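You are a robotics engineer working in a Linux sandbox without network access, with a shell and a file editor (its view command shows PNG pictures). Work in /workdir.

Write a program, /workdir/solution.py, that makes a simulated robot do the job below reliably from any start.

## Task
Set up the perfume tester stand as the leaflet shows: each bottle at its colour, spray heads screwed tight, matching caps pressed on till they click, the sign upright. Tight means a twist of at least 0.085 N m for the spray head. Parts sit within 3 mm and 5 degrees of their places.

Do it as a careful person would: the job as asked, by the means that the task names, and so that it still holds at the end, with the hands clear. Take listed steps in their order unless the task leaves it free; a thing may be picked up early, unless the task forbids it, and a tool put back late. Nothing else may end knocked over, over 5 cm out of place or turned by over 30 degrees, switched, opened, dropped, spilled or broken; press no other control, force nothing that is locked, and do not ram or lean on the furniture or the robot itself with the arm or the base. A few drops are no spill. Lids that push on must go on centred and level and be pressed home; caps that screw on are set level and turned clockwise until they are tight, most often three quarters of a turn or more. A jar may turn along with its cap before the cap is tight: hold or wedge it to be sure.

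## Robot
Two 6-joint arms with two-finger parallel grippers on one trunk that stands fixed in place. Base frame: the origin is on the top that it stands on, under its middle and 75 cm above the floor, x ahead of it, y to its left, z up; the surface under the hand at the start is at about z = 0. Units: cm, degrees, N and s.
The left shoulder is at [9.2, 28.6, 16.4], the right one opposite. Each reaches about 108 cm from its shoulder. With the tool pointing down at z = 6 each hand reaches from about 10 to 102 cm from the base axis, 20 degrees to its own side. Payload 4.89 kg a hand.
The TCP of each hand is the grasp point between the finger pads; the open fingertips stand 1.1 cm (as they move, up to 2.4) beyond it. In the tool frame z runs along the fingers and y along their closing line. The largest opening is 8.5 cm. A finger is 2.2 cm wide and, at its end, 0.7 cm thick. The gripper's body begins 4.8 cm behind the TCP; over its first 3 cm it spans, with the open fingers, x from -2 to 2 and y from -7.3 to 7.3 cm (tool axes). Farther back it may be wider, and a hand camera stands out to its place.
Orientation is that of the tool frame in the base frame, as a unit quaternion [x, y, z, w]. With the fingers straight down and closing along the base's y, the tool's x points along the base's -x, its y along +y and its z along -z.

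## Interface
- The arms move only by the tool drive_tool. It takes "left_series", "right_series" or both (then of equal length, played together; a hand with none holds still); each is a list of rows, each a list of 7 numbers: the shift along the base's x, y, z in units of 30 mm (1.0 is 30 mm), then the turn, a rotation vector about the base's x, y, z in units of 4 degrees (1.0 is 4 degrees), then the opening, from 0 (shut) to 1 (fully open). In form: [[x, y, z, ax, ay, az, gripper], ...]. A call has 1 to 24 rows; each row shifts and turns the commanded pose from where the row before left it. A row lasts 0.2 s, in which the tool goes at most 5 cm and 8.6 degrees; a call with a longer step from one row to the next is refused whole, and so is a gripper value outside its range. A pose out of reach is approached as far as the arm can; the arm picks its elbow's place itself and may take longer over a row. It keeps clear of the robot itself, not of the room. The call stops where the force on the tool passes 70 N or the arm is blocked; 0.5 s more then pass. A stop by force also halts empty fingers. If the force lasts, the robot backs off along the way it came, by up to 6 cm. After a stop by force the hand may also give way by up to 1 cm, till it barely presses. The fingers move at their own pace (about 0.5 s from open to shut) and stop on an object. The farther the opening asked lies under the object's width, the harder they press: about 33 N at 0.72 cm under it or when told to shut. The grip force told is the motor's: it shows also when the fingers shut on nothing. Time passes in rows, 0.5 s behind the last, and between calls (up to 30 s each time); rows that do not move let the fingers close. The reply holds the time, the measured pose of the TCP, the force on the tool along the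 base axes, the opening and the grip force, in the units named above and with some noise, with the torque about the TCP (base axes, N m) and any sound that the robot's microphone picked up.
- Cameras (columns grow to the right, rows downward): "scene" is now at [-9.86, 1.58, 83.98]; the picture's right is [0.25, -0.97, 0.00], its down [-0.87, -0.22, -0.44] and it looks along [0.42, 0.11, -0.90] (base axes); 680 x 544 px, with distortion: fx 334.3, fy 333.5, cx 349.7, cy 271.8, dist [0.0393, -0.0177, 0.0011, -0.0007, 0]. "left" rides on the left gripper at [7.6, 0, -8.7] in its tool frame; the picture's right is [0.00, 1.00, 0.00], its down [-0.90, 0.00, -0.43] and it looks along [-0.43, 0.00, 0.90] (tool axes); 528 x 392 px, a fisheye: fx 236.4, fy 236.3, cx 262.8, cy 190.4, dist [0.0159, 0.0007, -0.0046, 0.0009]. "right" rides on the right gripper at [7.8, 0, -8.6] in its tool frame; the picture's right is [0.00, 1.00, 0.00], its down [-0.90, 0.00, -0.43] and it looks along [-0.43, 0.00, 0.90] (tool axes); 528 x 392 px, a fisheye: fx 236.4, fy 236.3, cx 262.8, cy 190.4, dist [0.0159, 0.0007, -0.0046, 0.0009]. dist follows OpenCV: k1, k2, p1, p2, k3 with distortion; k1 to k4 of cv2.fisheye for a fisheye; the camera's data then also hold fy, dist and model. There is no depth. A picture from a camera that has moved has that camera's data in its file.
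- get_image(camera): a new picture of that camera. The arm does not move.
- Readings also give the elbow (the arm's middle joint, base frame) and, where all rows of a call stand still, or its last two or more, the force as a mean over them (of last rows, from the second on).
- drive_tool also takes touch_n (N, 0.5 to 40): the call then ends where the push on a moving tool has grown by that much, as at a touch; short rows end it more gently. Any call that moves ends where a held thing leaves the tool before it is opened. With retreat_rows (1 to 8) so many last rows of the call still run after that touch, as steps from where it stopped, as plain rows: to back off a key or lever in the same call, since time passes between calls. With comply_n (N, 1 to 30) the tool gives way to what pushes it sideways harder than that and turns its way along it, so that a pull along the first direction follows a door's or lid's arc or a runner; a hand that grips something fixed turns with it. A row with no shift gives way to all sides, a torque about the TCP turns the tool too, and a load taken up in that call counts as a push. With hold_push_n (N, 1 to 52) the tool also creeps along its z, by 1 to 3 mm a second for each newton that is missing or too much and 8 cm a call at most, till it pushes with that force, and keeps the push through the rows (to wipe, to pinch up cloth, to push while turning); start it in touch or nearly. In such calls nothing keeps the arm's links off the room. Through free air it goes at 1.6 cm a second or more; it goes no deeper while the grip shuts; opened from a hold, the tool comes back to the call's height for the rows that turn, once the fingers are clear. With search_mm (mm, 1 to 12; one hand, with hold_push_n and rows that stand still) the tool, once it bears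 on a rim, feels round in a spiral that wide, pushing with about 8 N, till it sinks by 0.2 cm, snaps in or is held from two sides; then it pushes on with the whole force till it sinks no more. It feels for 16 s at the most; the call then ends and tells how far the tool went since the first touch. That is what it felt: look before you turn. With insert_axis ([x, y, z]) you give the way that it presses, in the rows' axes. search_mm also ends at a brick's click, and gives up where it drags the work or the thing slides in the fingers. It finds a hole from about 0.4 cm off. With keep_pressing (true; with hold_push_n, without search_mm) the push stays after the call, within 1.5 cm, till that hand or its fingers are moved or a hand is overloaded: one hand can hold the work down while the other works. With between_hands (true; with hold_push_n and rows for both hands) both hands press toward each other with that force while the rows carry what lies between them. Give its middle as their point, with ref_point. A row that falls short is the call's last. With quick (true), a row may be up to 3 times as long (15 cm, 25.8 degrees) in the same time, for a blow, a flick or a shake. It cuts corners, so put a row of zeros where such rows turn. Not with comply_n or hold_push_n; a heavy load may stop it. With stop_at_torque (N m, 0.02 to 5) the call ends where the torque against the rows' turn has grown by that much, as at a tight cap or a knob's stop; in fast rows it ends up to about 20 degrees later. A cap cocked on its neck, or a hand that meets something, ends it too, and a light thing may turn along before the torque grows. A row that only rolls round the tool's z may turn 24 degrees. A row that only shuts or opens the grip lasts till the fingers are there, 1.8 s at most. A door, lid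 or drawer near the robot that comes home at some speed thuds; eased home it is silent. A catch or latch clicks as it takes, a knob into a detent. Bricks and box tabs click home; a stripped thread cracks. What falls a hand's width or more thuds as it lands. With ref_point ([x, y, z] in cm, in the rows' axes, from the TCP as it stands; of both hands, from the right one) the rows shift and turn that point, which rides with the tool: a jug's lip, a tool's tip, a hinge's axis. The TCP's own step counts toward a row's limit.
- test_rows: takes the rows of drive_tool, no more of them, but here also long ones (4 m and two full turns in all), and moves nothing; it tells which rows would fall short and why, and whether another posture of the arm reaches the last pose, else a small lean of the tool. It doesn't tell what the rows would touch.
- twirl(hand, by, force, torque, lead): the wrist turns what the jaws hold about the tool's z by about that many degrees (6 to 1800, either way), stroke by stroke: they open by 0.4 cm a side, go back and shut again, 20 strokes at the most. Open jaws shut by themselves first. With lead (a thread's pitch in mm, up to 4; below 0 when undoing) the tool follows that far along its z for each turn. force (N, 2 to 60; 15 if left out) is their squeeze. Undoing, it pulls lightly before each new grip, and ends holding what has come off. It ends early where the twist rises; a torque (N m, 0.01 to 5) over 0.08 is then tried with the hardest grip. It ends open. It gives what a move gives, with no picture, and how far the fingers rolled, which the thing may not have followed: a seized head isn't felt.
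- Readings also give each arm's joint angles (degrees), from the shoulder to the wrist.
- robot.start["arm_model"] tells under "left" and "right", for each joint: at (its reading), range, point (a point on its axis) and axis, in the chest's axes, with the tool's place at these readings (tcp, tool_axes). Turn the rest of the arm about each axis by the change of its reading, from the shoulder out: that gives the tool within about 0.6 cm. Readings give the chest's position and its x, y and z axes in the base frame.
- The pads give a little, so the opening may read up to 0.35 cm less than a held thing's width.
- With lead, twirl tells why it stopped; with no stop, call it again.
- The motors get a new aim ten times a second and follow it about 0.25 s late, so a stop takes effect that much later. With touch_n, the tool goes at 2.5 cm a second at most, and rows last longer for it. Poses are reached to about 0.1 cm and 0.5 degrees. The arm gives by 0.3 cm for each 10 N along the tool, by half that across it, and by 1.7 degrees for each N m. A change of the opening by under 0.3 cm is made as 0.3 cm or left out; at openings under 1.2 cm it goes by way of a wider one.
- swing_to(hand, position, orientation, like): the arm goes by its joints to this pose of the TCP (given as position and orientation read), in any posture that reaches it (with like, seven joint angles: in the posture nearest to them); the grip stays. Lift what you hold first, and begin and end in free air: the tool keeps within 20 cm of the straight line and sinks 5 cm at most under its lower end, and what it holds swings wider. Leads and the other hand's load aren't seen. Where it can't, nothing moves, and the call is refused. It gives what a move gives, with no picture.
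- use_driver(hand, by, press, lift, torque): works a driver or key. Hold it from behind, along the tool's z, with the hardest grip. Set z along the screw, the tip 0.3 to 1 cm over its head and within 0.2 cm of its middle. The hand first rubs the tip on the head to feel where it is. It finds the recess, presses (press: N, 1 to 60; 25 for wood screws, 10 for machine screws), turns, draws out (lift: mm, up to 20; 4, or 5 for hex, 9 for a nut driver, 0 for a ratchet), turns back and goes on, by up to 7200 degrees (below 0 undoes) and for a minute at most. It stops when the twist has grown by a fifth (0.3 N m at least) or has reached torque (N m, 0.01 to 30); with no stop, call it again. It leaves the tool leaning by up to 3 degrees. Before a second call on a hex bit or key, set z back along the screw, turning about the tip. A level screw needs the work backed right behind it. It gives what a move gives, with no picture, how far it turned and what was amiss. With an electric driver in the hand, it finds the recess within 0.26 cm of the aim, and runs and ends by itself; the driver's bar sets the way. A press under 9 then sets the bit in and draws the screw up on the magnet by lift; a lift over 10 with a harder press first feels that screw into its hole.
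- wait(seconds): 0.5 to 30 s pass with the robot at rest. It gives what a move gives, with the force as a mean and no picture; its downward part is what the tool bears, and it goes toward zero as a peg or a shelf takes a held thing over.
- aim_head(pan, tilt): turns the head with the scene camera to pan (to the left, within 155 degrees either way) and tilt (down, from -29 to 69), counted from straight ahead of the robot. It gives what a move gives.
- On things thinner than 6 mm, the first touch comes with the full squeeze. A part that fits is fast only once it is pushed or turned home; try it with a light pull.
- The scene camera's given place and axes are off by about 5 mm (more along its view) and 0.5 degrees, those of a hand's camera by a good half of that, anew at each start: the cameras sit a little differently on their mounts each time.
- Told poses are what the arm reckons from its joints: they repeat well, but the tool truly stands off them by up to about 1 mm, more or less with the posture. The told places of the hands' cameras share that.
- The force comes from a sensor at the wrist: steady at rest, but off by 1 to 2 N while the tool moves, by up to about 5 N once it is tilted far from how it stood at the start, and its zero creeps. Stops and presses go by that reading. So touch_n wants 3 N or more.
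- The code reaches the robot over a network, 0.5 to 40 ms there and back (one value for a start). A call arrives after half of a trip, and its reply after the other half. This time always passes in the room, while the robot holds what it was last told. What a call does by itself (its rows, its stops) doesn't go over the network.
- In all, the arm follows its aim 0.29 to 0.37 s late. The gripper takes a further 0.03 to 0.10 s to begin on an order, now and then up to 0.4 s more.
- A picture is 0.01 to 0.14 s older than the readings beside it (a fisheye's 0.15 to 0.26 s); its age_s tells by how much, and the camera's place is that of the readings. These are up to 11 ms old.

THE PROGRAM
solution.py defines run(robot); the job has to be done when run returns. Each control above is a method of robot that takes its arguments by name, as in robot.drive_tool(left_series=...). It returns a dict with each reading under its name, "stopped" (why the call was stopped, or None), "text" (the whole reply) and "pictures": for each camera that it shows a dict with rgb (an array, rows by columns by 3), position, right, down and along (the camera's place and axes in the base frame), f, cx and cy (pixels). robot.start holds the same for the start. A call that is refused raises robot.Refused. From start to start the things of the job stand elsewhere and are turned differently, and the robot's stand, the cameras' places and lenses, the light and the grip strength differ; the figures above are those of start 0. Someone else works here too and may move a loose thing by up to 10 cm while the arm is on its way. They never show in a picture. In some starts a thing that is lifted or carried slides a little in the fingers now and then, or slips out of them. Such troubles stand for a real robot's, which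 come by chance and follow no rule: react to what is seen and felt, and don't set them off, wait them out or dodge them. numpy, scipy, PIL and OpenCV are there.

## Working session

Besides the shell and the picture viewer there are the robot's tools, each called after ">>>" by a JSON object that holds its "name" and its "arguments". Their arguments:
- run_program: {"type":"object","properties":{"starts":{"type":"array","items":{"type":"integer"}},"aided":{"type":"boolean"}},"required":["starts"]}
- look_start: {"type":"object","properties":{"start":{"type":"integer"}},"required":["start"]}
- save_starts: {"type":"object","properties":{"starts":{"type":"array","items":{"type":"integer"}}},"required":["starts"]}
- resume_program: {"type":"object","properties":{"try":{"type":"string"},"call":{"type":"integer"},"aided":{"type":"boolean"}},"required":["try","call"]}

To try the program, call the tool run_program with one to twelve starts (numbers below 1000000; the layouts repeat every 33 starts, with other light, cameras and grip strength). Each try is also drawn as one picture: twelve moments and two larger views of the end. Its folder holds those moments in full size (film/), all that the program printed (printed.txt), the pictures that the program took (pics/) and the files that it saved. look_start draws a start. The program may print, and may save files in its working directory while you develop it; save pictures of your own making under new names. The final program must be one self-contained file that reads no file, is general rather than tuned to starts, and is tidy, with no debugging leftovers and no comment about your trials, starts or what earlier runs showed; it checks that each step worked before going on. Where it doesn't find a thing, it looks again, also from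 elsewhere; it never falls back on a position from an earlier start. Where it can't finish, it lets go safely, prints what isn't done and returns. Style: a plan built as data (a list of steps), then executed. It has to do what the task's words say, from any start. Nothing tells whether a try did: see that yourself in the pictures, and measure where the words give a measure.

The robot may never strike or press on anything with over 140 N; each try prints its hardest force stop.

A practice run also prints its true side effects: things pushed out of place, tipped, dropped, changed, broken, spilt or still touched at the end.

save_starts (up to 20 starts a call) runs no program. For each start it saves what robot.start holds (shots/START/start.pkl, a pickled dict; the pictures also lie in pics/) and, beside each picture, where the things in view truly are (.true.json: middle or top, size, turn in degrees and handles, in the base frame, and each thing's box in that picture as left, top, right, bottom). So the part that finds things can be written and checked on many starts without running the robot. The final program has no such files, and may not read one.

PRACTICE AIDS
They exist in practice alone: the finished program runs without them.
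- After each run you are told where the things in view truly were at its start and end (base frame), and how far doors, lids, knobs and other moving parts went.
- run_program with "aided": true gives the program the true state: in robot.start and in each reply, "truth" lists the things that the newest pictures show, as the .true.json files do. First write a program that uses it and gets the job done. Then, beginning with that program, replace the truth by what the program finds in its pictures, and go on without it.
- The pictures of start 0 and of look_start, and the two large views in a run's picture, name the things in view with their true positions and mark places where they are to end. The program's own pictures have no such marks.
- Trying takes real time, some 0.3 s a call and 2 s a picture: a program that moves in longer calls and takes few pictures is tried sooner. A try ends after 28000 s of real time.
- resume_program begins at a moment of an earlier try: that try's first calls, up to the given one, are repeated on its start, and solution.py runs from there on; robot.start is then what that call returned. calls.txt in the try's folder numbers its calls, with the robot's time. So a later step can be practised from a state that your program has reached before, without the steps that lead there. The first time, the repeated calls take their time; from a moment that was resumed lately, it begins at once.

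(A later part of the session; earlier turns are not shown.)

```bash
cd /workdir; cat src/p6* src/p7*
```

```text
# ---------------------------------------------------------------------------------- hands

ROWS_PER_CALL = 22
GIVE = 0.045  # cm that the arm yields for each newton


def raised(pose, by):
    return shift(Z * by) @ pose


class Hand:
    """One arm with its gripper and camera: its last readings, and what it holds.

    The grip is the tool's pose in the frame of the load.
    """

    def __init__(self, robot, name):
        self.robot, self.name, self.arm = robot, name, Arm(name, robot.start)
        self.mount, self.calibrated, self.touched = np.zeros(6), False, None
        self.opening, self.load, self.grip, self.held_width = FULL_OPENING, None, None, 0.0
        self.read(robot.start)
        self.eye = to_local(self.pose, np.array(robot.start["pictures"][name]["position"]))

    def read(self, reply):
        self.reply, self.width = reply, reply[f"{self.name}_width"]
        self.pose = shift(reply[f"{self.name}_position"])
        self.pose[:3, :3] = Rotation.from_quat(reply[f"{self.name}_orientation"]).as_matrix()
        if self.touched and any(sound in str(reply.get("heard")) for sound in ("click", "snap")):
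            self.touched.clicked = True
        if self.load is None:
            return
        load, load.pose = self.load, self.pose @ inverse(self.grip)
        if self.width < 0.2:
            load.held, self.load = False, None
            raise Setback(f"the {load} slipped out of the fingers")
        if abs(self.width - self.held_width) > 0.3:
            self.held_width = self.width
            raise Setback(f"the {load} shifted in the fingers")

    def call(self, control, **arguments):
        """Runs one of the robot's controls; gives the reason why it stopped early, if it did."""
        try:
            self.read(getattr(self.robot, control)(**arguments))
        except self.robot.Refused as refusal:
            raise Setback(f"the robot refused a move: {refusal}") from refusal
        return self.reply["stopped"]

    def send(self, poses, **options):
        """Drives through the poses, a row each, from where the tool is."""
        before = np.concatenate([self.pose[None], poses[:-1]])
        rows = np.column_stack([(poses - before)[:, :3, 3] / 3, turn_between(before, poses) / 4,
                                np.full(len(poses), self.opening / FULL_OPENING)])
        stopped = self.call("drive_tool", **{f"{self.name}_series": rows.tolist()}, **options)
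        if "leant on" in self.reply["text"]:
            self.arm.padding += 1
            self.call("drive_tool", **{f"{self.name}_series": [[0, 0, 0.2, 0, 0, 0, rows[0, 6]]]})
            raise Setback(f"the {self.name} arm touched something")
        return stopped

    def stay(self, rows=2, **options):
        return self.send(np.repeat(self.pose[None], rows, axis=0), **options)

    def follow(self, poses, **options):
        """Drives along the poses and comes to rest; gives the reason why it stopped early, if it did."""
        for first in range(0, len(poses), ROWS_PER_CALL):
            part = poses[first:first + ROWS_PER_CALL]
            stopped = self.send(np.concatenate([straight(self.pose, part[0]), part[1:], part[-1:]]), **options)
            if stopped:
                return stopped
            if row_lengths(self.pose, part[-1]) > 0.5:
                return "it fell short"
        return None

    def move(self, poses, **options):
        """Like follow, where any stop is a setback."""
        stopped = self.follow(poses, **options)
        if stopped:
            raise Setback(f"the {self.name} hand was stopped: {stopped}")

    def move_to(self, pose, step=ROW_SHIFT, **options):
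        self.move(straight(self.pose, pose, step), **options)

    def feel_to(self, pose, force=4, step=0.3):
        """Goes slowly to the pose or till it touches something; gives how far short it ended."""
        self.follow(straight(self.pose, pose, step), touch_n=force)
        return np.linalg.norm(pose[:3, 3] - self.pose[:3, 3])

    def push(self, force, rows=6):
        """Pushes straight down, then eases off; gives the height that the tool got to."""
        self.stay(rows, hold_push_n=force, insert_axis=[0, 0, -1])
        reached = self.pose
        self.send(raised(reached, GIVE * max(self.reply[f"{self.name}_force"][2], 0))[None])
        return reached[2, 3]

    def set_fingers(self, opening):
        self.opening = min(opening, FULL_OPENING)
        self.stay(1)

    def take(self, thing, grip, width):
        """Shuts the fingers on the thing and checks that they stop at its width."""
        opening = self.opening
        self.set_fingers(0)
        if abs(self.width - width) > 0.3:
            self.stay(3)
        if abs(self.width - width) > 0.3:
            found = self.width
            self.set_fingers(opening)
            raise Setback(f"the fingers shut to {found:.1f} cm on the {thing}")
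        self.load, self.touched, self.grip, self.held_width = thing, thing, grip, self.width
        thing.pose, thing.held = self.pose @ inverse(grip), True

    def let_go(self, opening):
        self.load.held, self.load = False, None
        self.set_fingers(opening)

    def look(self, close=True):
        return View(self.robot.get_image(camera=self.name)["pictures"][self.name], self, close)

    def check_grip(self, view, others):
        """Measures how the load really sits in the fingers: much as it did, or slid down."""
        load, options = self.load, []
        spread, sags = (EDGE_ON, [0]) if load.kind == "sign" else (IN_GRIP, (0, 0.4, 0.8, 1.2))
        for sag in sags:
            rating, pose = rated_fit([view], load.at(raised(load.pose, -sag)), others, spread, (5, 3, 2), self.pose)
            options.append((rating - 0.06 * (sag > 0), pose))
        rating, pose = max(options, key=lambda option: option[0])
        if rating < 0.22:
            raise Setback(f"the {load} doesn't sit in the fingers as it should")
        load.pose, self.grip = pose, inverse(pose) @ self.pose


# ---------------------------------------------------------------------------------- the scene

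TRANSIT_GAP, NARROW_GAP, LEAST_GAP, FINGER_ROOM, SQUEEZE = 2.0, 1.2, 0.1, 0.3, 0.4
PART_HEIGHT, CLUTTER_HEIGHT = BOARD_TOP + BOTTLE_HEIGHT, 28.0
WORK_AREA = 16, 43  # along x
PARKING = {"left": pointing_down((57, 33, 46)), "right": pointing_down((6, -82, 46), -110)}
SWEEPS = (  # x, y, z and backward lean of the tool for the pictures of a survey; the later ones look from elsewhere
    ((40, 40, 30.5, 22), (40, 24, 30.5, 22), (40, 8, 30.5, 22), (40, -12, 30.5, 22), (30, -12, 30.5, 0), (30, 12, 30.5, 0),
     (32, 36, 30.5, 0)),
    ((34, 46, 24, 22), (36, 32, 24, 10), (38, 17, 24, 22), (38, 1, 24, 10), (36, -20, 28, 10), (24, -16, 28, 22),
     (22, 2, 26, 22), (24, 18, 24, 22), (27, 30, 24, 12)))
WANTED = [("bottle", colour, 1) for colour in COLOURS] + [("cap", colour, 1) for colour in COLOURS] + [("head", None, 4)]


def way_out(pose):
    """The direction in which the fingers come to a part and leave with it."""
    return pose[:3, 2] if tilt(pose) < 30 else Z


class TableMap:
    """Where the cloth was seen.  All else is clutter: a steep hill, and beyond the work area a wall that leans back."""

    def __init__(self):
        self.low = np.array([-6, -60, 0])
        self.cells = self.low + np.stack(np.meshgrid(np.arange(90), np.arange(140), [0], indexing="ij"), axis=-1)[:, :, 0]
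        self.bare = np.zeros(self.cells.shape[:2], bool)
        self.room = np.full(self.bare.shape, -CLUTTER_HEIGHT)

    def covered_by(self, things, height, margin):
        return np.any([thing.distance(self.cells + Z * height) < margin for thing in things], axis=0)

    def add(self, views, things):
        points = self.cells.reshape(-1, 3)
        cloth, counts = np.zeros((2, len(points)))
        for view in views:
            shown, rows, columns = view.shows(points, things)
            cloth += shown * view.paints[PAINTS.index("cloth"), rows, columns]
            counts += shown
        bare = (cloth > 0.5 * counts).reshape(self.bare.shape) | self.covered_by(things, 0.4, 1.5)
        self.bare |= ndimage.binary_opening(ndimage.binary_closing(bare, iterations=2), iterations=2)
        edge = np.flatnonzero(self.bare.sum(0) > 10).max()
        free = self.bare.copy()
        free[:, edge - 2:edge + 12] = True  # the air beside the table's edge
        self.room = ndimage.distance_transform_edt(free) - ndimage.distance_transform_edt(~free)

    def room_at(self, x, y):
        return ndimage.map_coordinates(self.room, [x - self.low[0], y - self.low[1]], order=1, mode="nearest")

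    def open_at(self, points):
        """Which points lie over the open cloth in or near the work area."""
        return (self.room_at(*points.T[:2]) > -2.5) & (np.abs(points[:, 0] - np.mean(WORK_AREA)) < 23)

    def distance(self, points):
        x, y, height = np.moveaxis(points, -1, 0)
        beyond = ramp(x - WORK_AREA[1], 0, 6)
        room = self.room_at(x - beyond * height / 3, y) + (1 - beyond) * height / 3
        return np.minimum(height, np.maximum(0.95 * room, height - CLUTTER_HEIGHT))

    def free_spots(self, things, count):
        """Level places with the most room around them, apart from each other."""
        board = self.covered_by([thing for thing in things if thing.kind == "board"], 0.4, 0)
        step = ndimage.binary_dilation(board) & ~ndimage.binary_erosion(board)
        room = ndimage.distance_transform_edt(self.bare & ~step & ~self.covered_by(things, 2.0, 0.8))
        room[(self.cells[..., 0] < WORK_AREA[0]) | (self.cells[..., 0] > WORK_AREA[1]) | (np.linalg.norm(self.cells, axis=2) < 20)] = 0
        for _ in range(count):
            best = np.unravel_index(room.argmax(), room.shape)
            if room[best] < 3.5:
                return
            yield self.cells[best]
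            room[np.linalg.norm(self.cells - self.cells[best], axis=2) < 8] = 0


class Scene:
    """All that is known of the room, and the moves through it that touch nothing."""

    def __init__(self, robot):
        self.hands = {name: Hand(robot, name) for name in PARKING}
        self.things, self.table, self.mast = [], TableMap(), Thing("mast", np.eye(4))
        self.seated = {}  # (kind, colour of the place): the thing and its pose in the stand's frame
        self.freshly_surveyed = False
        self.squeeze = 0.0

    def other(self, hand):
        return next(other for other in self.hands.values() if other is not hand)

    def all_of(self, kind, colour=None):
        return [thing for thing in self.things if thing.kind == kind and colour in (None, thing.colour)]

    def the(self, kind, colour=None):
        if not self.all_of(kind, colour):
            raise Setback(f"the {Thing(kind, None, colour)} is nowhere to be seen")
        return self.all_of(kind, colour)[0]

    def besides(self, *things):
        return [thing for thing in self.things if thing not in things]

    def at_rest(self, but=None):
        return [thing for thing in self.besides(but) if not thing.held]

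    def loose(self, thing):
        return not (thing.held or thing.kind in FIXTURES or thing in [seated for seated, _ in self.seated.values()])

    def follow_stand(self):
        for thing, local in self.seated.values():
            thing.pose = self.the("stand").pose @ local

    # ------------------------------------------------------------------------------ keeping clear

    def gaps(self, hand, poses, width, ignore=None, load=None, leeway=0.0):
        """For each tool pose, the least room around the hand; minus infinity where the robot itself is in the way.

        The load is given as points in the tool's frame.  The leeway narrows the margins to the robot itself.
        """
        near, links, spare = hand.arm.body(poses, width)
        usable = spare > -leeway
        gaps, poses, near, links = np.full(len(poses), -np.inf), poses[usable], near[usable], links[usable]
        if load is not None:
            near = np.concatenate([near, np.pad(to_world(poses, load), ((0, 0), (0, 0), (0, 1)))], axis=1)
        centres, padding = near[..., :3].copy(), hand.arm.padding * (near[..., 3] > 4) - self.squeeze
        near[..., 3] += 0.03 * np.maximum(np.linalg.norm(centres - poses[:, None, :3, 3], axis=2) - 3, 0)
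        bulk, radii = np.concatenate([near[:, (near[:1, :, 3] > 1.5).any(0)], links], axis=1), near[..., 3] + padding
        room = self.table.distance(centres)
        for thing in self.besides(ignore, hand.load):
            close = cdist([thing.centre], centres.reshape(-1, 3)).reshape(room.shape) < thing.shape.reach + radii + 2 * TRANSIT_GAP
            room[close] = np.minimum(room[close], thing.distance(centres[close]))
        other = self.other(hand)
        theirs = np.concatenate(other.arm.body(other.pose[None], other.width)[:2], axis=1)[0]
        theirs = np.vstack([theirs[theirs[:, 3] > 1.5], [*to_world(other.pose, -4 * Z), 8]])
        apart = (cdist(bulk[..., :3].reshape(-1, 3), theirs[:, :3]) - theirs[:, 3]).min(1).reshape(bulk.shape[:2]) - bulk[..., 3]
        spare = np.min([apart.min(1) - 2.5, (self.mast.distance(centres) - near[..., 3]).min(1) - 1.5,
                        (self.mast.distance(links[..., :3]) - links[..., 3]).min(1) - 0.3], axis=0)
        gaps[usable] = np.where(spare > -leeway, (room - radii).min(1), -np.inf)
        return gaps

    def squeeze_in(self, thing):
        """Gives up the margin around the hand till the next part is lifted; the fingers then go by touch."""
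        if self.squeeze:
            raise Setback(f"there is no room to grasp the {thing}")
        self.squeeze = SQUEEZE

    def opening_for(self, hand, tool, width, thing):
        """An opening that leaves the fingers about as much room outside as inside."""
        poses = np.array([shift(way_out(thing.pose) * height) @ tool for height in (0, 1, 3)])
        roomy = (room for room in (0.7, 0.55, 0.4) if self.gaps(hand, poses, width + 2 * room, thing, leeway=2).min() > room - 0.2)
        return min(width + 2 * next(roomy, FINGER_ROOM), FULL_OPENING)

    def headroom(self, thing, place):
        """How high over the place the thing is well clear of all around it."""
        points = to_world(place, hull_points(thing.kind))
        clear = (height for height in np.arange(2, 9, 0.25)
                 if all(other.distance(points + Z * height).min() > 1.5 for other in self.besides(thing)))
        return next(clear, 9)

    def route(self, hand, goal, width):
        """The lowest clear way to the goal: poses that rise, that cross and that come down, and the least room on the way down.

        A long way stays over the height of any part, as one may have been moved into it.
        """
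        start, wide = hand.pose, max(width, hand.width)
        load = np.zeros((0, 3)) if hand.load is None else to_local(hand.grip, hull_points(hand.load.kind))
        lowest = min(start[2, 3], goal[2, 3])
        if np.linalg.norm((goal - start)[:2, 3]) > 8:
            points = np.vstack([load, gripper_balls(FULL_OPENING)[:, :3]])
            lowest = max(lowest, PART_HEIGHT + TRANSIT_GAP - min((points @ pose[2, :3]).min() for pose in (start, goal)))
        for leeway, height, curved in product((0, 0.6), np.arange(lowest, 54, 3), (False, True)):
            first, last = (raised(pose, max(height - pose[2, 3], 0)) for pose in (start, goal))
            gaps = partial(self.gaps, hand, load=load, leeway=leeway)
            if gaps(np.array([first, last]), wide).min() < TRANSIT_GAP:
                continue
            across = hand.arm.glide(first, last, curved)
            if gaps(across, wide).min() >= TRANSIT_GAP and (room := gaps(straight(last, goal, 1.0), width).min()) >= LEAST_GAP:
                return straight(start, first), across, straight(last, goal), room
        return None

    def go(self, hand, goals, opening=None):
        """Goes to the first of the goals that has a clear way, by touch where that is narrow; gives its number."""
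        for number, goal in enumerate(goals):
            if route := self.route(hand, goal, hand.width if opening is None else opening):
                up, across, down, room = route
                if row_lengths(hand.pose, up[-1]) > 0.05:
                    hand.move(up)
                hand.opening = hand.opening if opening is None else opening
                if room > NARROW_GAP:
                    hand.move(np.concatenate([across, across[-1:], down]))
                else:
                    hand.move(across)
                    hand.move_to(goal, 0.5, touch_n=6)
                return number
        raise Setback(f"the {hand.name} hand has no clear way")

    def park(self, hand):
        if hand.load is None and row_lengths(hand.pose, PARKING[hand.name]) > 1:
            self.go(hand, [PARKING[hand.name]], FULL_OPENING)

    def bring_in(self, hand):
        """Gets the other hand out of the way and this one's camera ready."""
        self.park(self.other(hand))
        if not hand.calibrated:
            self.calibrate(hand, [])

    # ------------------------------------------------------------------------------ looking

    def look_from(self, hand, poses):
        """Pictures from those of the poses, or from a little higher, that the hand can get to."""
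        views = []
        for pose in poses:
            goals = [raised(pose, by) for by in (0, 4, 8, 14)]
            opening = FULL_OPENING if hand.load is None else None
            if any(self.route(hand, goal, opening or hand.width) for goal in goals):
                self.go(hand, goals, opening)
                views.append(hand.look(close=False))
                if hand.load is not None:
                    views[-1].clear &= views[-1].beside([hand.load])
        if len(views) < 2:
            raise Setback(f"the {hand.name} hand has no clear way to look around")
        return views

    def look_at(self, hand, thing, then):
        """A close picture of the thing from where it shows best and the next pose is near."""
        poses = np.array([pointing_down(to_world(then, Z * 2), yaw) @ turn(Y, lean) @ shift(-Z * distance)
                          for yaw, lean, distance in product(range(0, 360, 30), (-15, 0, 20), (7, 10, 14, 19))])
        poses = poses[self.gaps(hand, poses, FULL_OPENING) > TRANSIT_GAP]
        points, costs = to_world(thing.pose, hull_points(thing.kind)), []
        for pose in poses:
            eye = to_world(pose, hand.eye)
            hidden = np.any([other.depth(eye, unit(points - eye), 0.1) < np.linalg.norm(points - eye, axis=1) - 0.5
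                             for other in self.besides(thing)], axis=0)
            roll = np.ptp(np.nan_to_num(hand.arm.joints(np.array([pose, then]))[:, 5]))
            costs.append(hidden.mean() + 0.02 * np.linalg.norm(eye - thing.centre) + 0.0006 * roll)
        self.go(hand, poses[np.argsort(costs)[:12]], FULL_OPENING)
        return hand.look()

    def confirm(self, view, thing, spread):
        """Brings the thing's pose up to date from a close picture that must bear it out."""
        rating, pose = rated_fit([view], thing.at(thing.pose), self.besides(thing), spread, (8, 5, 3, 2))
        if rating < 0.42:
            raise Setback(f"the {thing} isn't where it was")
        thing.pose = pose

    def check_neighbours(self, view, thing):
        """Makes sure that no loose part has been moved since the survey, and may be in the fingers' way."""
        for other in filter(self.loose, self.besides(thing)):
            if np.linalg.norm(other.centre - thing.centre) < 16 and not self.freshly_surveyed:
                trial, rest = other.at(other.pose), self.besides(other)
                fit([view], [trial], rest, RESTING, (4, 2))
                shares = view.support(trial, rest)
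                if len(shares) > 30 and shares.mean() < 0.25:
                    raise Setback(f"the {other} isn't where it was")

    def calibrate(self, hand, views):
        """Finds how the camera sits on its mount, from pictures of the stand with the wrist turned three ways."""
        stand = self.the("stand")
        middle = stand.pose[:3, 3]
        bearing = heading(middle - hand.arm.base) + 14 * hand.arm.side
        views = views + self.look_from(hand, [pointing_down(middle + Z * height, bearing + yaw) @ shift(-4 * X)
                                              for yaw, height in ((-90, 17), (0, 26), (90, 17))])
        others = self.at_rest()
        if self.other(hand).calibrated:
            fit(views, [stand], others, (0.01, 0.01, 0, 0, 0, 0.02), (10, 8, 6, 4, 3, 2, 1.5), with_mount=True)
        else:
            fit(views, [stand, self.the("board")], others, SLIDING, (8, 6, 4, 3, 2, 1.5), with_mount=True)
        if support(views[-3:], stand, others) < 0.5:
            hand.mount = np.zeros(6)
            raise Setback("the stand isn't where it was")
        hand.calibrated = True

    def missing(self):
        return [(kind, colour, count - len(self.all_of(kind, colour))) for kind, colour, count in WANTED
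                if len(self.all_of(kind, colour)) < count]

    def survey(self, hand):
        """Checks all that is known and looks for all that isn't, from further places while something is missing."""
        self.park(self.other(hand))
        for sweep in SWEEPS:
            views = self.look_from(hand, [pointing_down(place) @ turn(Y, lean) for *place, lean in sweep])
            if self.update_fixtures(views):
                self.table.add(views, self.at_rest())
                if not hand.calibrated:
                    self.calibrate(hand, views)
                self.update_parts(views)
                self.table.add(views, self.at_rest())
                if not self.missing() and self.all_of("sign"):
                    break
        self.freshly_surveyed = True

    def update_fixtures(self, views):
        for kind in FIXTURES:
            for fixture in self.all_of(kind):
                fit(views, [fixture], self.at_rest(), SLIDING, (6, 4, 3, 2))
                if support(views, fixture, self.at_rest()) < 0.5:
                    self.things.remove(fixture)
            if not self.all_of(kind):
                found = find(Space(views, [], 0.8, 4), kind, None, [thing for thing in self.things if thing.kind in FIXTURES])
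                if not found:
                    return False
                fit(views, found, [], SLIDING, (3, 2))
                self.things += found
        self.follow_stand()
        return True

    def update_parts(self, views):
        for place, (thing, _) in list(self.seated.items()):
            shares = np.concatenate([view.support(thing, self.at_rest()) for view in views])
            felt = thing.kind == "head" or thing.clicked
            if not felt and len(shares) > 40 and shares.mean() < 0.22:
                del self.seated[place]
        for thing in filter(self.loose, list(self.things)):
            rating, thing.pose = rated_fit(views, thing.at(thing.pose), self.at_rest(thing), RESTING, (3, 2))
            if rating < ENOUGH_SUPPORT[thing.kind] + 0.07 or thing.kind == "sign":  # the sign may lean another way by now
                self.things.remove(thing)
        if not self.all_of("sign"):
            self.things += find_sign(views, self.the("board"), self.the("stand"), self.at_rest())
        if self.missing():
            space = Space(views, self.at_rest(), 0.4, 11)
            for kind, colour, count in self.missing():
                self.things += find(space, kind, colour, self.at_rest(), count, self.table)
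        for kind, colour, count in self.missing():
            self.things += find_at_seats(views, kind, colour, self.the("stand"), self.at_rest())[:count]
```

```bash
cd /workdir; cat src/p8*
```

```text
# ---------------------------------------------------------------------------------- grasps

HOVER = 5.0
GRIP_PLACES = {  # kind: width, height of the grip point, and how far the fingertips go past it from above
    "bottle": (BOTTLE_WIDTH, 4.9, 0.8), "cap": (CAP_WIDTH, 2.5, 0.45), "head": (COLLAR_WIDTH, 5.3, 0.4)}
SEATING_LEAN = {"bottle": 15, "cap": 15, "head": 75, "sign": 0}
MOVE_COST, RIGHT_HAND_COST = 1.0, 1.5


@dataclass(eq=False)
class Grasp:
    """A tool pose in a part's frame.  The lean is that of the fingers from the part's axis."""
    pose: np.ndarray
    width: float
    lean: float
    cost: float = 0.0


def end_pinches(low, high, past, cost, roll=0, aside=0.0):
    """The two grasps that close along a part's axis on what lies between two heights, for where no other fits."""
    middle, length = shift(Z * (low + high) / 2) @ turn(Z, roll) @ turn(X, 90), high - low
    return [Grasp(middle @ turn(Z, side) @ shift(aside, 0, past - fingertip(length)), length, 90, cost) for side in (0, 180)]


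@lru_cache
def grasps(kind):
    if kind == "sign":
        return [Grasp(pointing_down((x, 0, SIGN_HEIGHT - 0.6), yaw), SIGN_THICKNESS, 0, abs(x) / 4)
                for x, yaw in product((0, -2, 2), (0, 180))]
    (width, height, depth), found = GRIP_PLACES[kind], []
    for lean in range(-165, 181, 15):
        sine, cosine = np.abs([np.sin(np.radians(lean)), np.cos(np.radians(lean))])
        above_table = (width / 2 - 0.28 - 1.1 * cosine) / max(sine, 1e-6)
        deep = depth + 0.5 * sine if above_table < -0.15 else min(depth + 0.5 * sine, above_table)
        for past, cost in ((deep, max(0.3 - deep, 0)), (deep - 0.65, 0.5))[:1 + (sine > 0.9)]:
            pose = shift(Z * height) @ turn(Y, 180 + lean) @ shift(Z * (past - fingertip(width)))
            found.append(Grasp(pose, width, abs(lean), cost + 0.002 * abs(lean)))
    if kind == "head":  # on the collar, just over the button, or else beside the tube
        for aside in (0, -0.35, 0.35, -0.65, 0.65, -0.95, 0.95):
            found += end_pinches(COLLAR_FOOT - 0.1, COLLAR_TOP - 0.1, -0.64, 0.8 + 0.2 * abs(aside), aside=aside)
        for aside in (-1.4, 1.4):
            found += end_pinches(COLLAR_FOOT, HEAD_HEIGHT, 0.45, 1.8, aside=aside)
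    elif kind == "cap":
        found += end_pinches(0, CAP_HEIGHT, 0.85, 1.5)
    else:
        found += [Grasp(pointing_down((aside, 0, height - depth + fingertip(width))), width, 0, 0.6) for aside in (-0.8, 0.8)]
        for roll in range(-30, 46, 15):
            found += end_pinches(0, BOTTLE_HEIGHT, 0.9, 2.5, roll=roll)
    return found


@lru_cache
def spins(kind):
    """The turns about its axis that leave a part as it was."""
    return np.array([turn(Z, angle) for angle in np.arange(0, 360, {"bottle": 90, "cap": 15, "head": 7.5, "sign": 360}[kind])])


def squared_up(thing):
    """The pose of a round part with its x level, so that one of its spins has level fingers."""
    level = np.cross(Z, thing.axis)
    if thing.kind in ("bottle", "sign") or np.linalg.norm(level) < 0.02:
        return thing.pose
    return thing.pose @ turn(Z, heading(level @ thing.pose[:3, :3]))


def grasp_costs(scene, hand, thing, pose, choices):
    """For each grasp and spin, the tool pose that holds the thing at this pose, and how awkward that is."""
    tools = pose @ spins(thing.kind) @ np.array([grasp.pose for grasp in choices])[:, None]
    widths = np.array([grasp.width for grasp in choices])
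    leans, closing = 180 - tilt(tools), np.abs(tools[..., 2, 1])
    costs = np.where((leans < 72) & (closing < 0.45), 0.008 * leans + closing, np.inf)
    roomiest = np.full(costs.shape, 1.3)
    for width, height in product(set(widths), (None, 0, 0.7, 2, 4, 7, 11, 15)):
        left = (costs < np.inf) & (widths == width)[:, None]
        if left.any():
            opening, rise = (width, 0) if height is None else (width + 2 * FINGER_ROOM, height)
            gaps = scene.gaps(hand, shift(way_out(pose) * min(rise, HOVER) + Z * max(rise - HOVER, 0)) @ tools[left], opening, thing)
            costs[left] += np.where(gaps < LEAST_GAP, np.inf, 0)
            roomiest[left] = np.minimum(roomiest[left], np.maximum(gaps, 0) + (rise == 0))
    return tools, costs + 1.4 * (1.3 - roomiest) ** 2


def place_costs(scene, hand, thing, pose):
    """For each grasp, how awkward it is at best with the thing at this pose."""
    return grasp_costs(scene, hand, thing, pose, grasps(thing.kind))[1].min(1)


# ---------------------------------------------------------------------------------- planning

@dataclass
class Move:
    """The next move of a part: the cost of all its moves, and of each grasp from the destination on."""
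    cost: float
    hand: Hand
    destination: np.ndarray
    onward: np.ndarray
    last: bool


def resting_places(scene, thing, count=5):
    """Poses in which the part could be put down on the way."""
    turns = [turn(Z, yaw) @ turn(X, 90) for yaw in range(0, 360, 45)]
    if thing.kind != "head":
        turns = [np.eye(4), turn(Z, 45)][:1 + (thing.kind == "bottle")] + turns[::2]
    spots = list(scene.table.free_spots(scene.besides(thing), count))
    if not spots:
        raise Setback(f"there is no room to put the {thing} down")
    poses = np.array([shift(spot) @ turned @ shift(-thing.shape.centre) for spot in spots for turned in turns])
    places = list(settled(thing.kind, poses, scene.things))
    if thing.kind == "head":
        holes = [scene.the("board").pose @ shift(RACK_ROW, (k - 1.5) * RACK_PITCH, RACK_TOP - COLLAR_FOOT) for k in range(4)]
        places += [hole for hole in holes if all(other.distance(to_world(hole, Z * 7.6)) > 1.5 for other in scene.besides(thing))]
    return places


def plan_moves(scene, thing, seat, hands):
    """The first of the cheapest moves, three at most, that bring the thing to its seat.

    With no seat given, the first move puts it aside, where it can be taken up well.
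    """
    own = np.array([grasp.cost for grasp in grasps(thing.kind)])
    unfit = np.array([np.inf if grasp.lean > SEATING_LEAN[thing.kind] else max(-grasp.pose[2, 0], 0)  # the camera aims best from above
                      for grasp in grasps(thing.kind)])

    def costs_at(pose):
        return np.array([place_costs(scene, hand, thing, pose) for hand in hands])

    aside, moving = seat is None, MOVE_COST + own + np.array([[RIGHT_HAND_COST * (hand.name == "right")] for hand in hands])
    start, places, onward = costs_at(squared_up(thing)), [seat], [moving + unfit + (0 if aside else costs_at(seat))]
    if (aside or (start + onward[0]).min() > 2.2 * MOVE_COST) and start.min() < np.inf:
        places += resting_places(scene, thing)
        resting = [costs_at(place) for place in places[1:]]
        for _ in range(2):
            best = np.min(onward, axis=0)
            onward = onward[:1] + [moving + costs + (costs + best).min() for costs in resting]
    totals = start + np.array(onward)
    totals[0] += np.inf if aside else 0
    place, number, _ = np.unravel_index(totals.argmin(), totals.shape)
    return Move(totals.min(), hands[number], places[place], onward[place][number], place == 0)
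```

```bash
cd /workdir; cat src/p9*
```

```text
# ---------------------------------------------------------------------------------- the job

TIGHT_HEAD_HEIGHT, TIGHTENING_TORQUE, THREAD_PITCH = 2.8, 0.11, 2.5
LEAST_TURN, MOST_TURN = 300, 1400
SLOT_PLAY, TIPPED_LEAN = 2.3, 5.0
HOPS = [0 * Z, *(radius * turn(Z, angle)[:3, 0] for radius, first in ((0.18, 0), (0.36, 30)) for angle in range(first, 360, 60))]


@dataclass(frozen=True)
class Step:
    action: str
    kind: str = None
    colour: str = None

    def __str__(self):
        return f"{self.action} the {Thing(self.kind, None, self.colour)}" if self.kind else self.action


PLAN = [Step("survey"),
        *(Step("seat", "bottle", colour) for colour in COLOURS),
        *(Step(action, "head", colour) for colour in COLOURS for action in ("seat", "tighten")),
        *(Step(action, "cap", colour) for colour in COLOURS for action in ("seat", "press")),
        Step("seat", "sign"),
        Step("straighten", "sign"),
        Step("check")]
TRIES_PER_STEP = 6


def over_pocket(colour, height, width):
    """Tool poses in the stand's frame that have the fingertips, shut to this width, at this height over a pocket."""
    return [pointing_down((pocket_x(colour), POCKET_ROW, height + fingertip(width)), yaw) for yaw in range(0, 360, 30)]


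def nearest_spin(thing, pose):
    """The pose, spun as the thing allows, that differs least from how the thing is turned now."""
    poses = pose @ spins(thing.kind)
    return poses[np.linalg.norm(turn_between(thing.pose, poses), axis=1).argmin()]


def sits_at(thing, pose):
    """Whether the part is so near its seat that it can only be in it."""
    return np.linalg.norm(thing.centre - thing.at(pose).centre) < 0.45 and angle_between(thing.axis, pose[:3, 2]) < 5


class Job:
    """The actions that the plan's steps name, and what they are made of."""

    def __init__(self, robot):
        self.scene, self.done, self.failed_grasps = Scene(robot), set(), []
        self.left, self.right = self.scene.hands["left"], self.scene.hands["right"]

    # ------------------------------------------------------------------------------ moving parts

    def reach_for(self, hand, thing, onward):
        """Looks at the thing from nearby and brings the open fingers around it; gives the grasp."""
        scene, choices = self.scene, grasps(thing.kind)

        def ranked():
            tools, costs = grasp_costs(scene, hand, thing, squared_up(thing), choices)
            costs += onward[:, None] + 0.0008 * np.abs(np.nan_to_num(hand.arm.joints(tools.reshape(-1, 4, 4))[:, 5])).reshape(costs.shape)
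            costs += sum(0.5 * (np.linalg.norm((tools - failed)[..., :3, 3], axis=2) < 0.3) for failed in self.failed_grasps)
            order = [np.unravel_index(k, costs.shape) for k in np.argsort(costs, axis=None)[:12] if costs.flat[k] < np.inf]
            if order:
                return [(choices[index[0]], tools[index]) for index in order]
            scene.squeeze_in(thing)
            return ranked()

        scene.bring_in(hand)
        view = scene.look_at(hand, thing, ranked()[0][1])
        scene.confirm(view, thing, IN_HOLDER if thing.kind == "sign" else RESTING)
        scene.check_neighbours(view, thing)
        hover = shift(way_out(thing.pose) * HOVER)
        for grasp, tool in ranked():
            opening = scene.opening_for(hand, tool, grasp.width, thing)
            if scene.route(hand, hover @ tool, opening):
                scene.go(hand, [hover @ tool], opening)
                self.failed_grasps.append(tool)  # till the thing is lifted
                if hand.feel_to(tool, force=6, step=0.5) > 0.35:
                    hand.move_to(hover @ tool, 1.5)
                    raise Setback(f"the fingers met something on their way to the {thing}")
                return grasp
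        raise Setback(f"there is no clear way to the {thing}")

    def pick(self, hand, thing, onward):
        grasp = self.reach_for(hand, thing, onward)
        lift = shift(way_out(thing.pose) * HOVER)
        hand.take(thing, grasp.pose, grasp.width)
        self.scene.freshly_surveyed, self.scene.squeeze = False, 0.0
        hand.move_to(lift @ hand.pose, 1.0)
        self.failed_grasps.pop()

    def carry_over(self, hand, places):
        """Takes the load to just above the best of the places; gives that place."""
        scene, load, options = self.scene, hand.load, []
        for place in places:
            tools, costs = grasp_costs(scene, hand, load, place, [Grasp(hand.grip, hand.held_width, 0)])
            costs += 0.0008 * np.abs(np.nan_to_num(hand.arm.joints(tools[0])[:, 5]))
            options += [(cost, tool, place) for cost, tool in zip(costs[0], tools[0]) if cost < np.inf]
        options = sorted(options, key=lambda option: option[0])[:12]
        number = scene.go(hand, (raised(tool, scene.headroom(load, place)) for _, tool, place in options))
        return options[number][2]

    def release(self, hand):
        hand.let_go(self.scene.opening_for(hand, hand.pose, hand.held_width + 0.1, hand.load))
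        hand.move_to(raised(hand.pose, HOVER + 1), 1.5)

    def set_down(self, hand, places):
        """Puts the load down at one of the places, by touch."""
        load, place = hand.load, self.carry_over(hand, places)
        with suppress(Setback):
            hand.check_grip(hand.look(), self.scene.besides(load))
        goal = nearest_spin(load, place) @ hand.grip
        hand.move_to(raised(goal, hand.pose[2, 3] - goal[2, 3]))
        hand.feel_to(raised(goal, 0.6), step=0.5)
        hand.feel_to(raised(goal, -0.15), step=0.15)
        self.release(hand)
        load.pose = nearest_spin(load, place)

    def line_up(self, hand, fixture, place_of):
        """Brings the load exactly over its place, measuring both in one picture; gives the tool's pose there."""
        scene, load = self.scene, hand.load
        for _ in range(3):
            view = hand.look()
            hand.check_grip(view, scene.besides(load))
            scene.confirm(view, fixture, SLIDING)
            scene.follow_stand()
            goal = nearest_spin(load, place_of()) @ hand.grip
            before, above = hand.pose, raised(goal, scene.headroom(load, place_of()))
            hand.move_to(above)
            if np.linalg.norm((above - before)[:2, 3]) < 0.25 and np.linalg.norm(turn_between(before, above)) < 2:
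                break
        return goal

    def lower_part(self, hand, goal, slack, force):
        """Lowers the load to the goal, hopping a little aside on each rim that it lands on; tells whether it is in."""
        if hand.feel_to(raised(goal, -0.1), force) < slack:
            return True
        rim, hops = np.inf, []
        while (height := hand.push(force, 2) - goal[2, 3]) > slack:
            if height < rim - 2:
                rim, hops = height, list(HOPS)
            if not hops:
                return False
            hand.move(np.array([raised(hand.pose, 0.3), shift(hops.pop(0) + Z * (height + 0.4)) @ goal]))
        return True

    def lower_sign(self, hand, goal, depth):
        """Slips one corner of the sign into the slot, then the rest; tells whether it is in.

        The camera sees the sign edge on, so it is first squared up on the rim, which also tells its height.
        """
        seat, corner = goal @ inverse(hand.grip), np.array([SIGN_WIDTH / 2, 0, 0])

        def tool(inward, across, sunk, slant):
            return seat @ shift(-inward, across, depth - sunk) @ turn_about(corner, Y, slant) @ hand.grip

        on_rim = tool(0, 0.72, 0, 0)
        hand.move_to(raised(on_rim, hand.pose[2, 3] - on_rim[2, 3]))
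        hand.feel_to(raised(on_rim, -0.5))
        hand.grip = raised(hand.grip, hand.push(12) - on_rim[2, 3])
        hand.move(np.array([tool(0, 0.72, -0.6, 0), tool(0.35, 0, -0.6, 4), tool(0.35, 0, -0.2, 4)]))
        sways = zip(np.linspace(-0.1, 0.3, 15), np.resize((0, 0.12, 0.12, 0, -0.12, -0.12), 15))
        corner_in = [tool(0.35, across, sunk, 4) for sunk, across in sways] + [tool(inward, 0, 0.6, 4) for inward in (0.35, 0.1, -0.15)]
        hand.follow(np.array(corner_in), touch_n=10)
        hand.follow(np.array([tool(-0.1, 0, 0.6, slant) for slant in (3, 2, 1, 0)]), touch_n=8)
        return hand.feel_to(tool(0, 0, depth + 0.1, 0), force=8, step=0.2) < 0.4

    def insert(self, hand, fixture, place_of):
        """Puts the load into its place on the fixture and lets go."""
        load = hand.load
        self.carry_over(hand, [place_of()])
        for _ in range(3):
            goal = self.line_up(hand, fixture, place_of)
            above = hand.pose
            try:
                if load.kind == "sign":
                    inside = self.lower_sign(hand, goal, SLOT_DEPTH if fixture.kind == "stand" else HOLDER_TOP - BOARD_TOP)
                else:
                    inside = self.lower_part(hand, goal, *{"bottle": (0.5, 6), "head": (0.4, 5), "cap": (0.6, 12)}[load.kind])
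            except Setback:
                if load.held and hand.pose[2, 3] - goal[2, 3] < 1.4:  # lifting it now could take its bottle along
                    self.release(hand)
                raise
            if inside:
                return self.release(hand)
            hand.move_to(raised(goal, hand.pose[2, 3] - goal[2, 3] + 0.3))
            hand.move_to(above, 0.5)
        raise Setback(f"the {load} won't go into its place")

    def hover_over(self, hand, tools, opening):
        """Goes over the nearest of the tool poses, given in the stand's frame, and checks where the stand is.

        Gives that pose in the base frame, and the picture.
        """
        scene, stand = self.scene, self.scene.the("stand")
        scene.bring_in(hand)
        tools = sorted(tools, key=lambda tool: np.linalg.norm(turn_between(hand.pose, stand.pose @ tool)))
        tool = tools[scene.go(hand, [raised(stand.pose @ tool, HOVER) for tool in tools], opening)]
        view = hand.look()
        scene.confirm(view, stand, SLIDING)
        scene.follow_stand()
        hand.move_to(raised(stand.pose @ tool, HOVER))
        return stand.pose @ tool, view

    def move_aside(self, thing, hands):
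        """Takes the thing to a free place; tells whether there was a way to."""
        move = plan_moves(self.scene, thing, None, hands)
        if move.cost < np.inf:
            self.pick(move.hand, thing, move.onward)
            self.set_down(move.hand, [move.destination])
        return move.cost < np.inf

    def tip_sign_off(self, thing):
        """Where the sign leans over a part at the foot of its holder, the open fingers tip it the other way."""
        scene, hand, board = self.scene, self.left, self.scene.the("board")
        back, points = board.pose[:3, 0], to_world(thing.pose, body_points(thing.kind))
        for sign in filter(scene.loose, scene.all_of("sign")):
            looms = sign.axis @ back < 0.02 and (sign.centre - thing.centre) @ back > 0 and sign.distance(points).min() < 4
            if looms and tilt(thing.pose) > 30:
                grasp = self.reach_for(hand, sign, np.array([grasp.cost for grasp in grasps("sign")]))
                self.failed_grasps.pop()
                sign.pose = holder_place(board, to_local(board.pose, sign.centre)[1] - HOLDER_MIDDLE, TIPPED_LEAN)
                tool = sign.pose @ grasp.pose
                hand.feel_to(shift(back * (hand.width - SIGN_THICKNESS) / 2) @ tool, step=0.15)
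                hand.move(np.array([tool, raised(tool, HOVER / 2), raised(tool, HOVER)]))
                scene.confirm(hand.look(), sign, IN_HOLDER)

    def make_room(self, thing):
        """Takes a neighbour away, if possible one that alone keeps the fingers from the thing; else they must squeeze in."""
        scene, hands = self.scene, (self.left, self.right)

        def rank(other):
            scene.things.remove(other)
            cost = min(place_costs(scene, hand, thing, squared_up(thing)).min() for hand in hands)
            scene.things.append(other)
            return cost, np.linalg.norm(other.centre - thing.centre)

        neighbours = {other: rank(other) for other in filter(scene.loose, scene.besides(thing))
                      if other.kind != "sign" and other.distance(thing.centre) < 12}
        for other in sorted(neighbours, key=neighbours.get):
            if (neighbours[other][0] < np.inf or scene.squeeze) and self.move_aside(other, hands):
                return
        scene.squeeze_in(thing)

    def handiest_part(self, step, seat):
        scene, own = self.scene, np.array([grasp.cost for grasp in grasps(step.kind)])
        parts = list(filter(scene.loose, scene.all_of(step.kind, None if step.kind == "head" else step.colour)))
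        if not parts:
            raise Setback(f"the {Thing(step.kind, None, step.colour)} is nowhere to be seen")
        return min(parts, key=lambda part: -1 if sits_at(part, seat) else (place_costs(scene, self.left, part, squared_up(part)) + own).min())

    def best_move(self, thing, seat):
        move = plan_moves(self.scene, thing, seat, [self.left])
        if move.cost > 6 * MOVE_COST:
            move = plan_moves(self.scene, thing, seat, [self.left, self.right])
        return move

    # ------------------------------------------------------------------------------ the steps

    def survey(self, _step=None):
        self.scene.survey(self.left)
        self.done -= {step for step in PLAN if step.kind and (step.kind, step.colour) not in self.scene.seated}

    def seat(self, step):
        """Brings a part to its place in the stand, by way of other places where it can't go there at once."""
        scene, local, thing = self.scene, seat_in_stand(step.kind, step.colour), None
        for _ in range(8):
            stand = scene.the("stand")
            if thing not in scene.things:
                thing = self.handiest_part(step, stand.pose @ local)
            if sits_at(thing, stand.pose @ local):
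                scene.seated[step.kind, step.colour] = thing, local
                return scene.follow_stand()
            self.tip_sign_off(thing)
            move = self.best_move(thing, stand.pose @ local)
            if move.cost == np.inf:
                self.make_room(thing)
                continue
            self.pick(move.hand, thing, move.onward)
            if move.last:
                self.insert(move.hand, stand, lambda: stand.pose @ local)
                thing.pose = nearest_spin(thing, stand.pose @ local)
            else:
                self.set_down(move.hand, [move.destination])
        raise Setback(f"the {thing} isn't in its place")

    def tighten(self, step):
        """Screws the spray head on till the wrist feels the torque, which mustn't come too soon."""
        scene, hand, place = self.scene, self.left, (step.kind, step.colour)
        head, tools = scene.seated[place][0], over_pocket(step.colour, SEAT_HEIGHTS["head"] + COLLAR_FOOT + 0.4, COLLAR_WIDTH)
        hand.feel_to(self.hover_over(hand, tools, COLLAR_WIDTH + 1.2)[0], force=6, step=0.5)
        del scene.seated[place]
        hand.take(head, inverse(head.pose) @ hand.pose, COLLAR_WIDTH)
        hand.let_go(COLLAR_WIDTH + 1.2)
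        stopped = None
        while not stopped and head.screwed < MOST_TURN:
            stopped = hand.call("twirl", hand=hand.name, by=360, force=15, torque=TIGHTENING_TORQUE, lead=THREAD_PITCH)
            head.screwed += hand.reply["fingers rolled"]
        if "torque" in (stopped or "") and head.screwed > LEAST_TURN:
            scene.seated[place] = head, shift(pocket_x(step.colour), POCKET_ROW, TIGHT_HEAD_HEIGHT)
            scene.follow_stand()
            return hand.move_to(raised(hand.pose, HOVER + 1), 1.5)
        hand.call("twirl", hand=hand.name, by=-head.screwed - 90, lead=-THREAD_PITCH)
        hand.take(head, inverse(head.pose) @ hand.pose, COLLAR_WIDTH)
        head.screwed = 0
        hand.move_to(raised(hand.pose, HOVER + 2), 1.0)
        raise Setback(f"the {head} hasn't gone onto its thread")

    def press(self, step):
        """Presses the cap with the shut fingertips till it clicks."""
        hand, (cap, _) = self.left, self.scene.seated[step.kind, step.colour]
        tool, _ = self.hover_over(hand, over_pocket(step.colour, SEAT_HEIGHTS["cap"] + CAP_HEIGHT, 0), 0)
        hand.touched = cap
        hand.feel_to(raised(tool, -0.3))
        for force in (15, 28, 40, 52):
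            if not cap.clicked:
                hand.push(force)
        hand.move_to(raised(tool, HOVER), 1.5)
        if not cap.clicked:
            raise Setback(f"the {cap} hasn't clicked")

    def straighten(self, step):
        """The slot lets the sign lean a little either way; shutting the fingers on it stands it straight."""
        scene, hand, place = self.scene, self.left, (step.kind, step.colour)
        sign, stand = scene.seated[place][0], scene.the("stand")
        leans = [slot_place(lean) for lean in (0, -SLOT_PLAY, SLOT_PLAY)]
        for tries_left in (3, 2, 1, 0):
            hand.call("wait", seconds=4)  # it rocks for a while
            tool, view = self.hover_over(hand, [slot_place() @ grasp.pose for grasp in grasps("sign")[:2]], 3.0)
            ratings = [rated_fit([view], sign.at(stand.pose @ lean), scene.besides(sign), IN_SLOT, (4, 2))[0] for lean in leans]
            likeliest = np.argmax([max(ratings[0], 0.35), *ratings[1:]])
            scene.seated[place] = sign, leans[likeliest]
            if likeliest == 0 or not tries_left:
                return scene.follow_stand()
            hand.feel_to(tool, step=0.5)
            hand.set_fingers(0)
            hand.set_fingers(2.0)
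            hand.move_to(raised(tool, HOVER), 1.5)

    def check(self, step):
        """Looks the finished stand over; what isn't in its place goes back on the plan."""
        self.survey()
        if self.done | {step} != set(PLAN):
            raise Setback("not all is in its place")

    # ------------------------------------------------------------------------------ setbacks

    def empty_hand(self, hand):
        if hand.load is not None and hand.load.kind == "sign":
            board = self.scene.the("board")
            self.insert(hand, board, lambda: holder_place(board))
        elif hand.load is not None:
            self.scene.survey(hand)
            self.set_down(hand, resting_places(self.scene, hand.load))

    def recover(self):
        for hand in (self.left, self.right):
            self.empty_hand(hand)
        self.survey()

    def finish(self):
        """Puts down what is still held, right where it is if need be, and takes both hands away."""
        for hand in (self.left, self.right):
            with suppress(Setback):
                self.empty_hand(hand)
            with suppress(Setback):
                if hand.load is not None:
                    hand.feel_to(raised(hand.pose, 2 - hand.pose[2, 3]))
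                    self.release(hand)
                self.scene.park(hand)


def run(robot):
    job, setbacks, troubled = Job(robot), dict.fromkeys(PLAN, 0), False
    while step := next((step for step in PLAN if step not in job.done), None):
        try:
            if troubled:
                job.recover()
                troubled = False
            else:
                getattr(job, step.action)(step)
                job.done.add(step)
        except (Setback, ValueError) as setback:
            print(f"{step}: {setback}")
            setbacks[step] += 1
            troubled = True
            if setbacks[step] >= TRIES_PER_STEP:
                break
    job.finish()
    undone = [str(step) for step in PLAN if step not in job.done]
    print("Not done: " + ", ".join(undone) if undone else "The tester stand is set up.")
```

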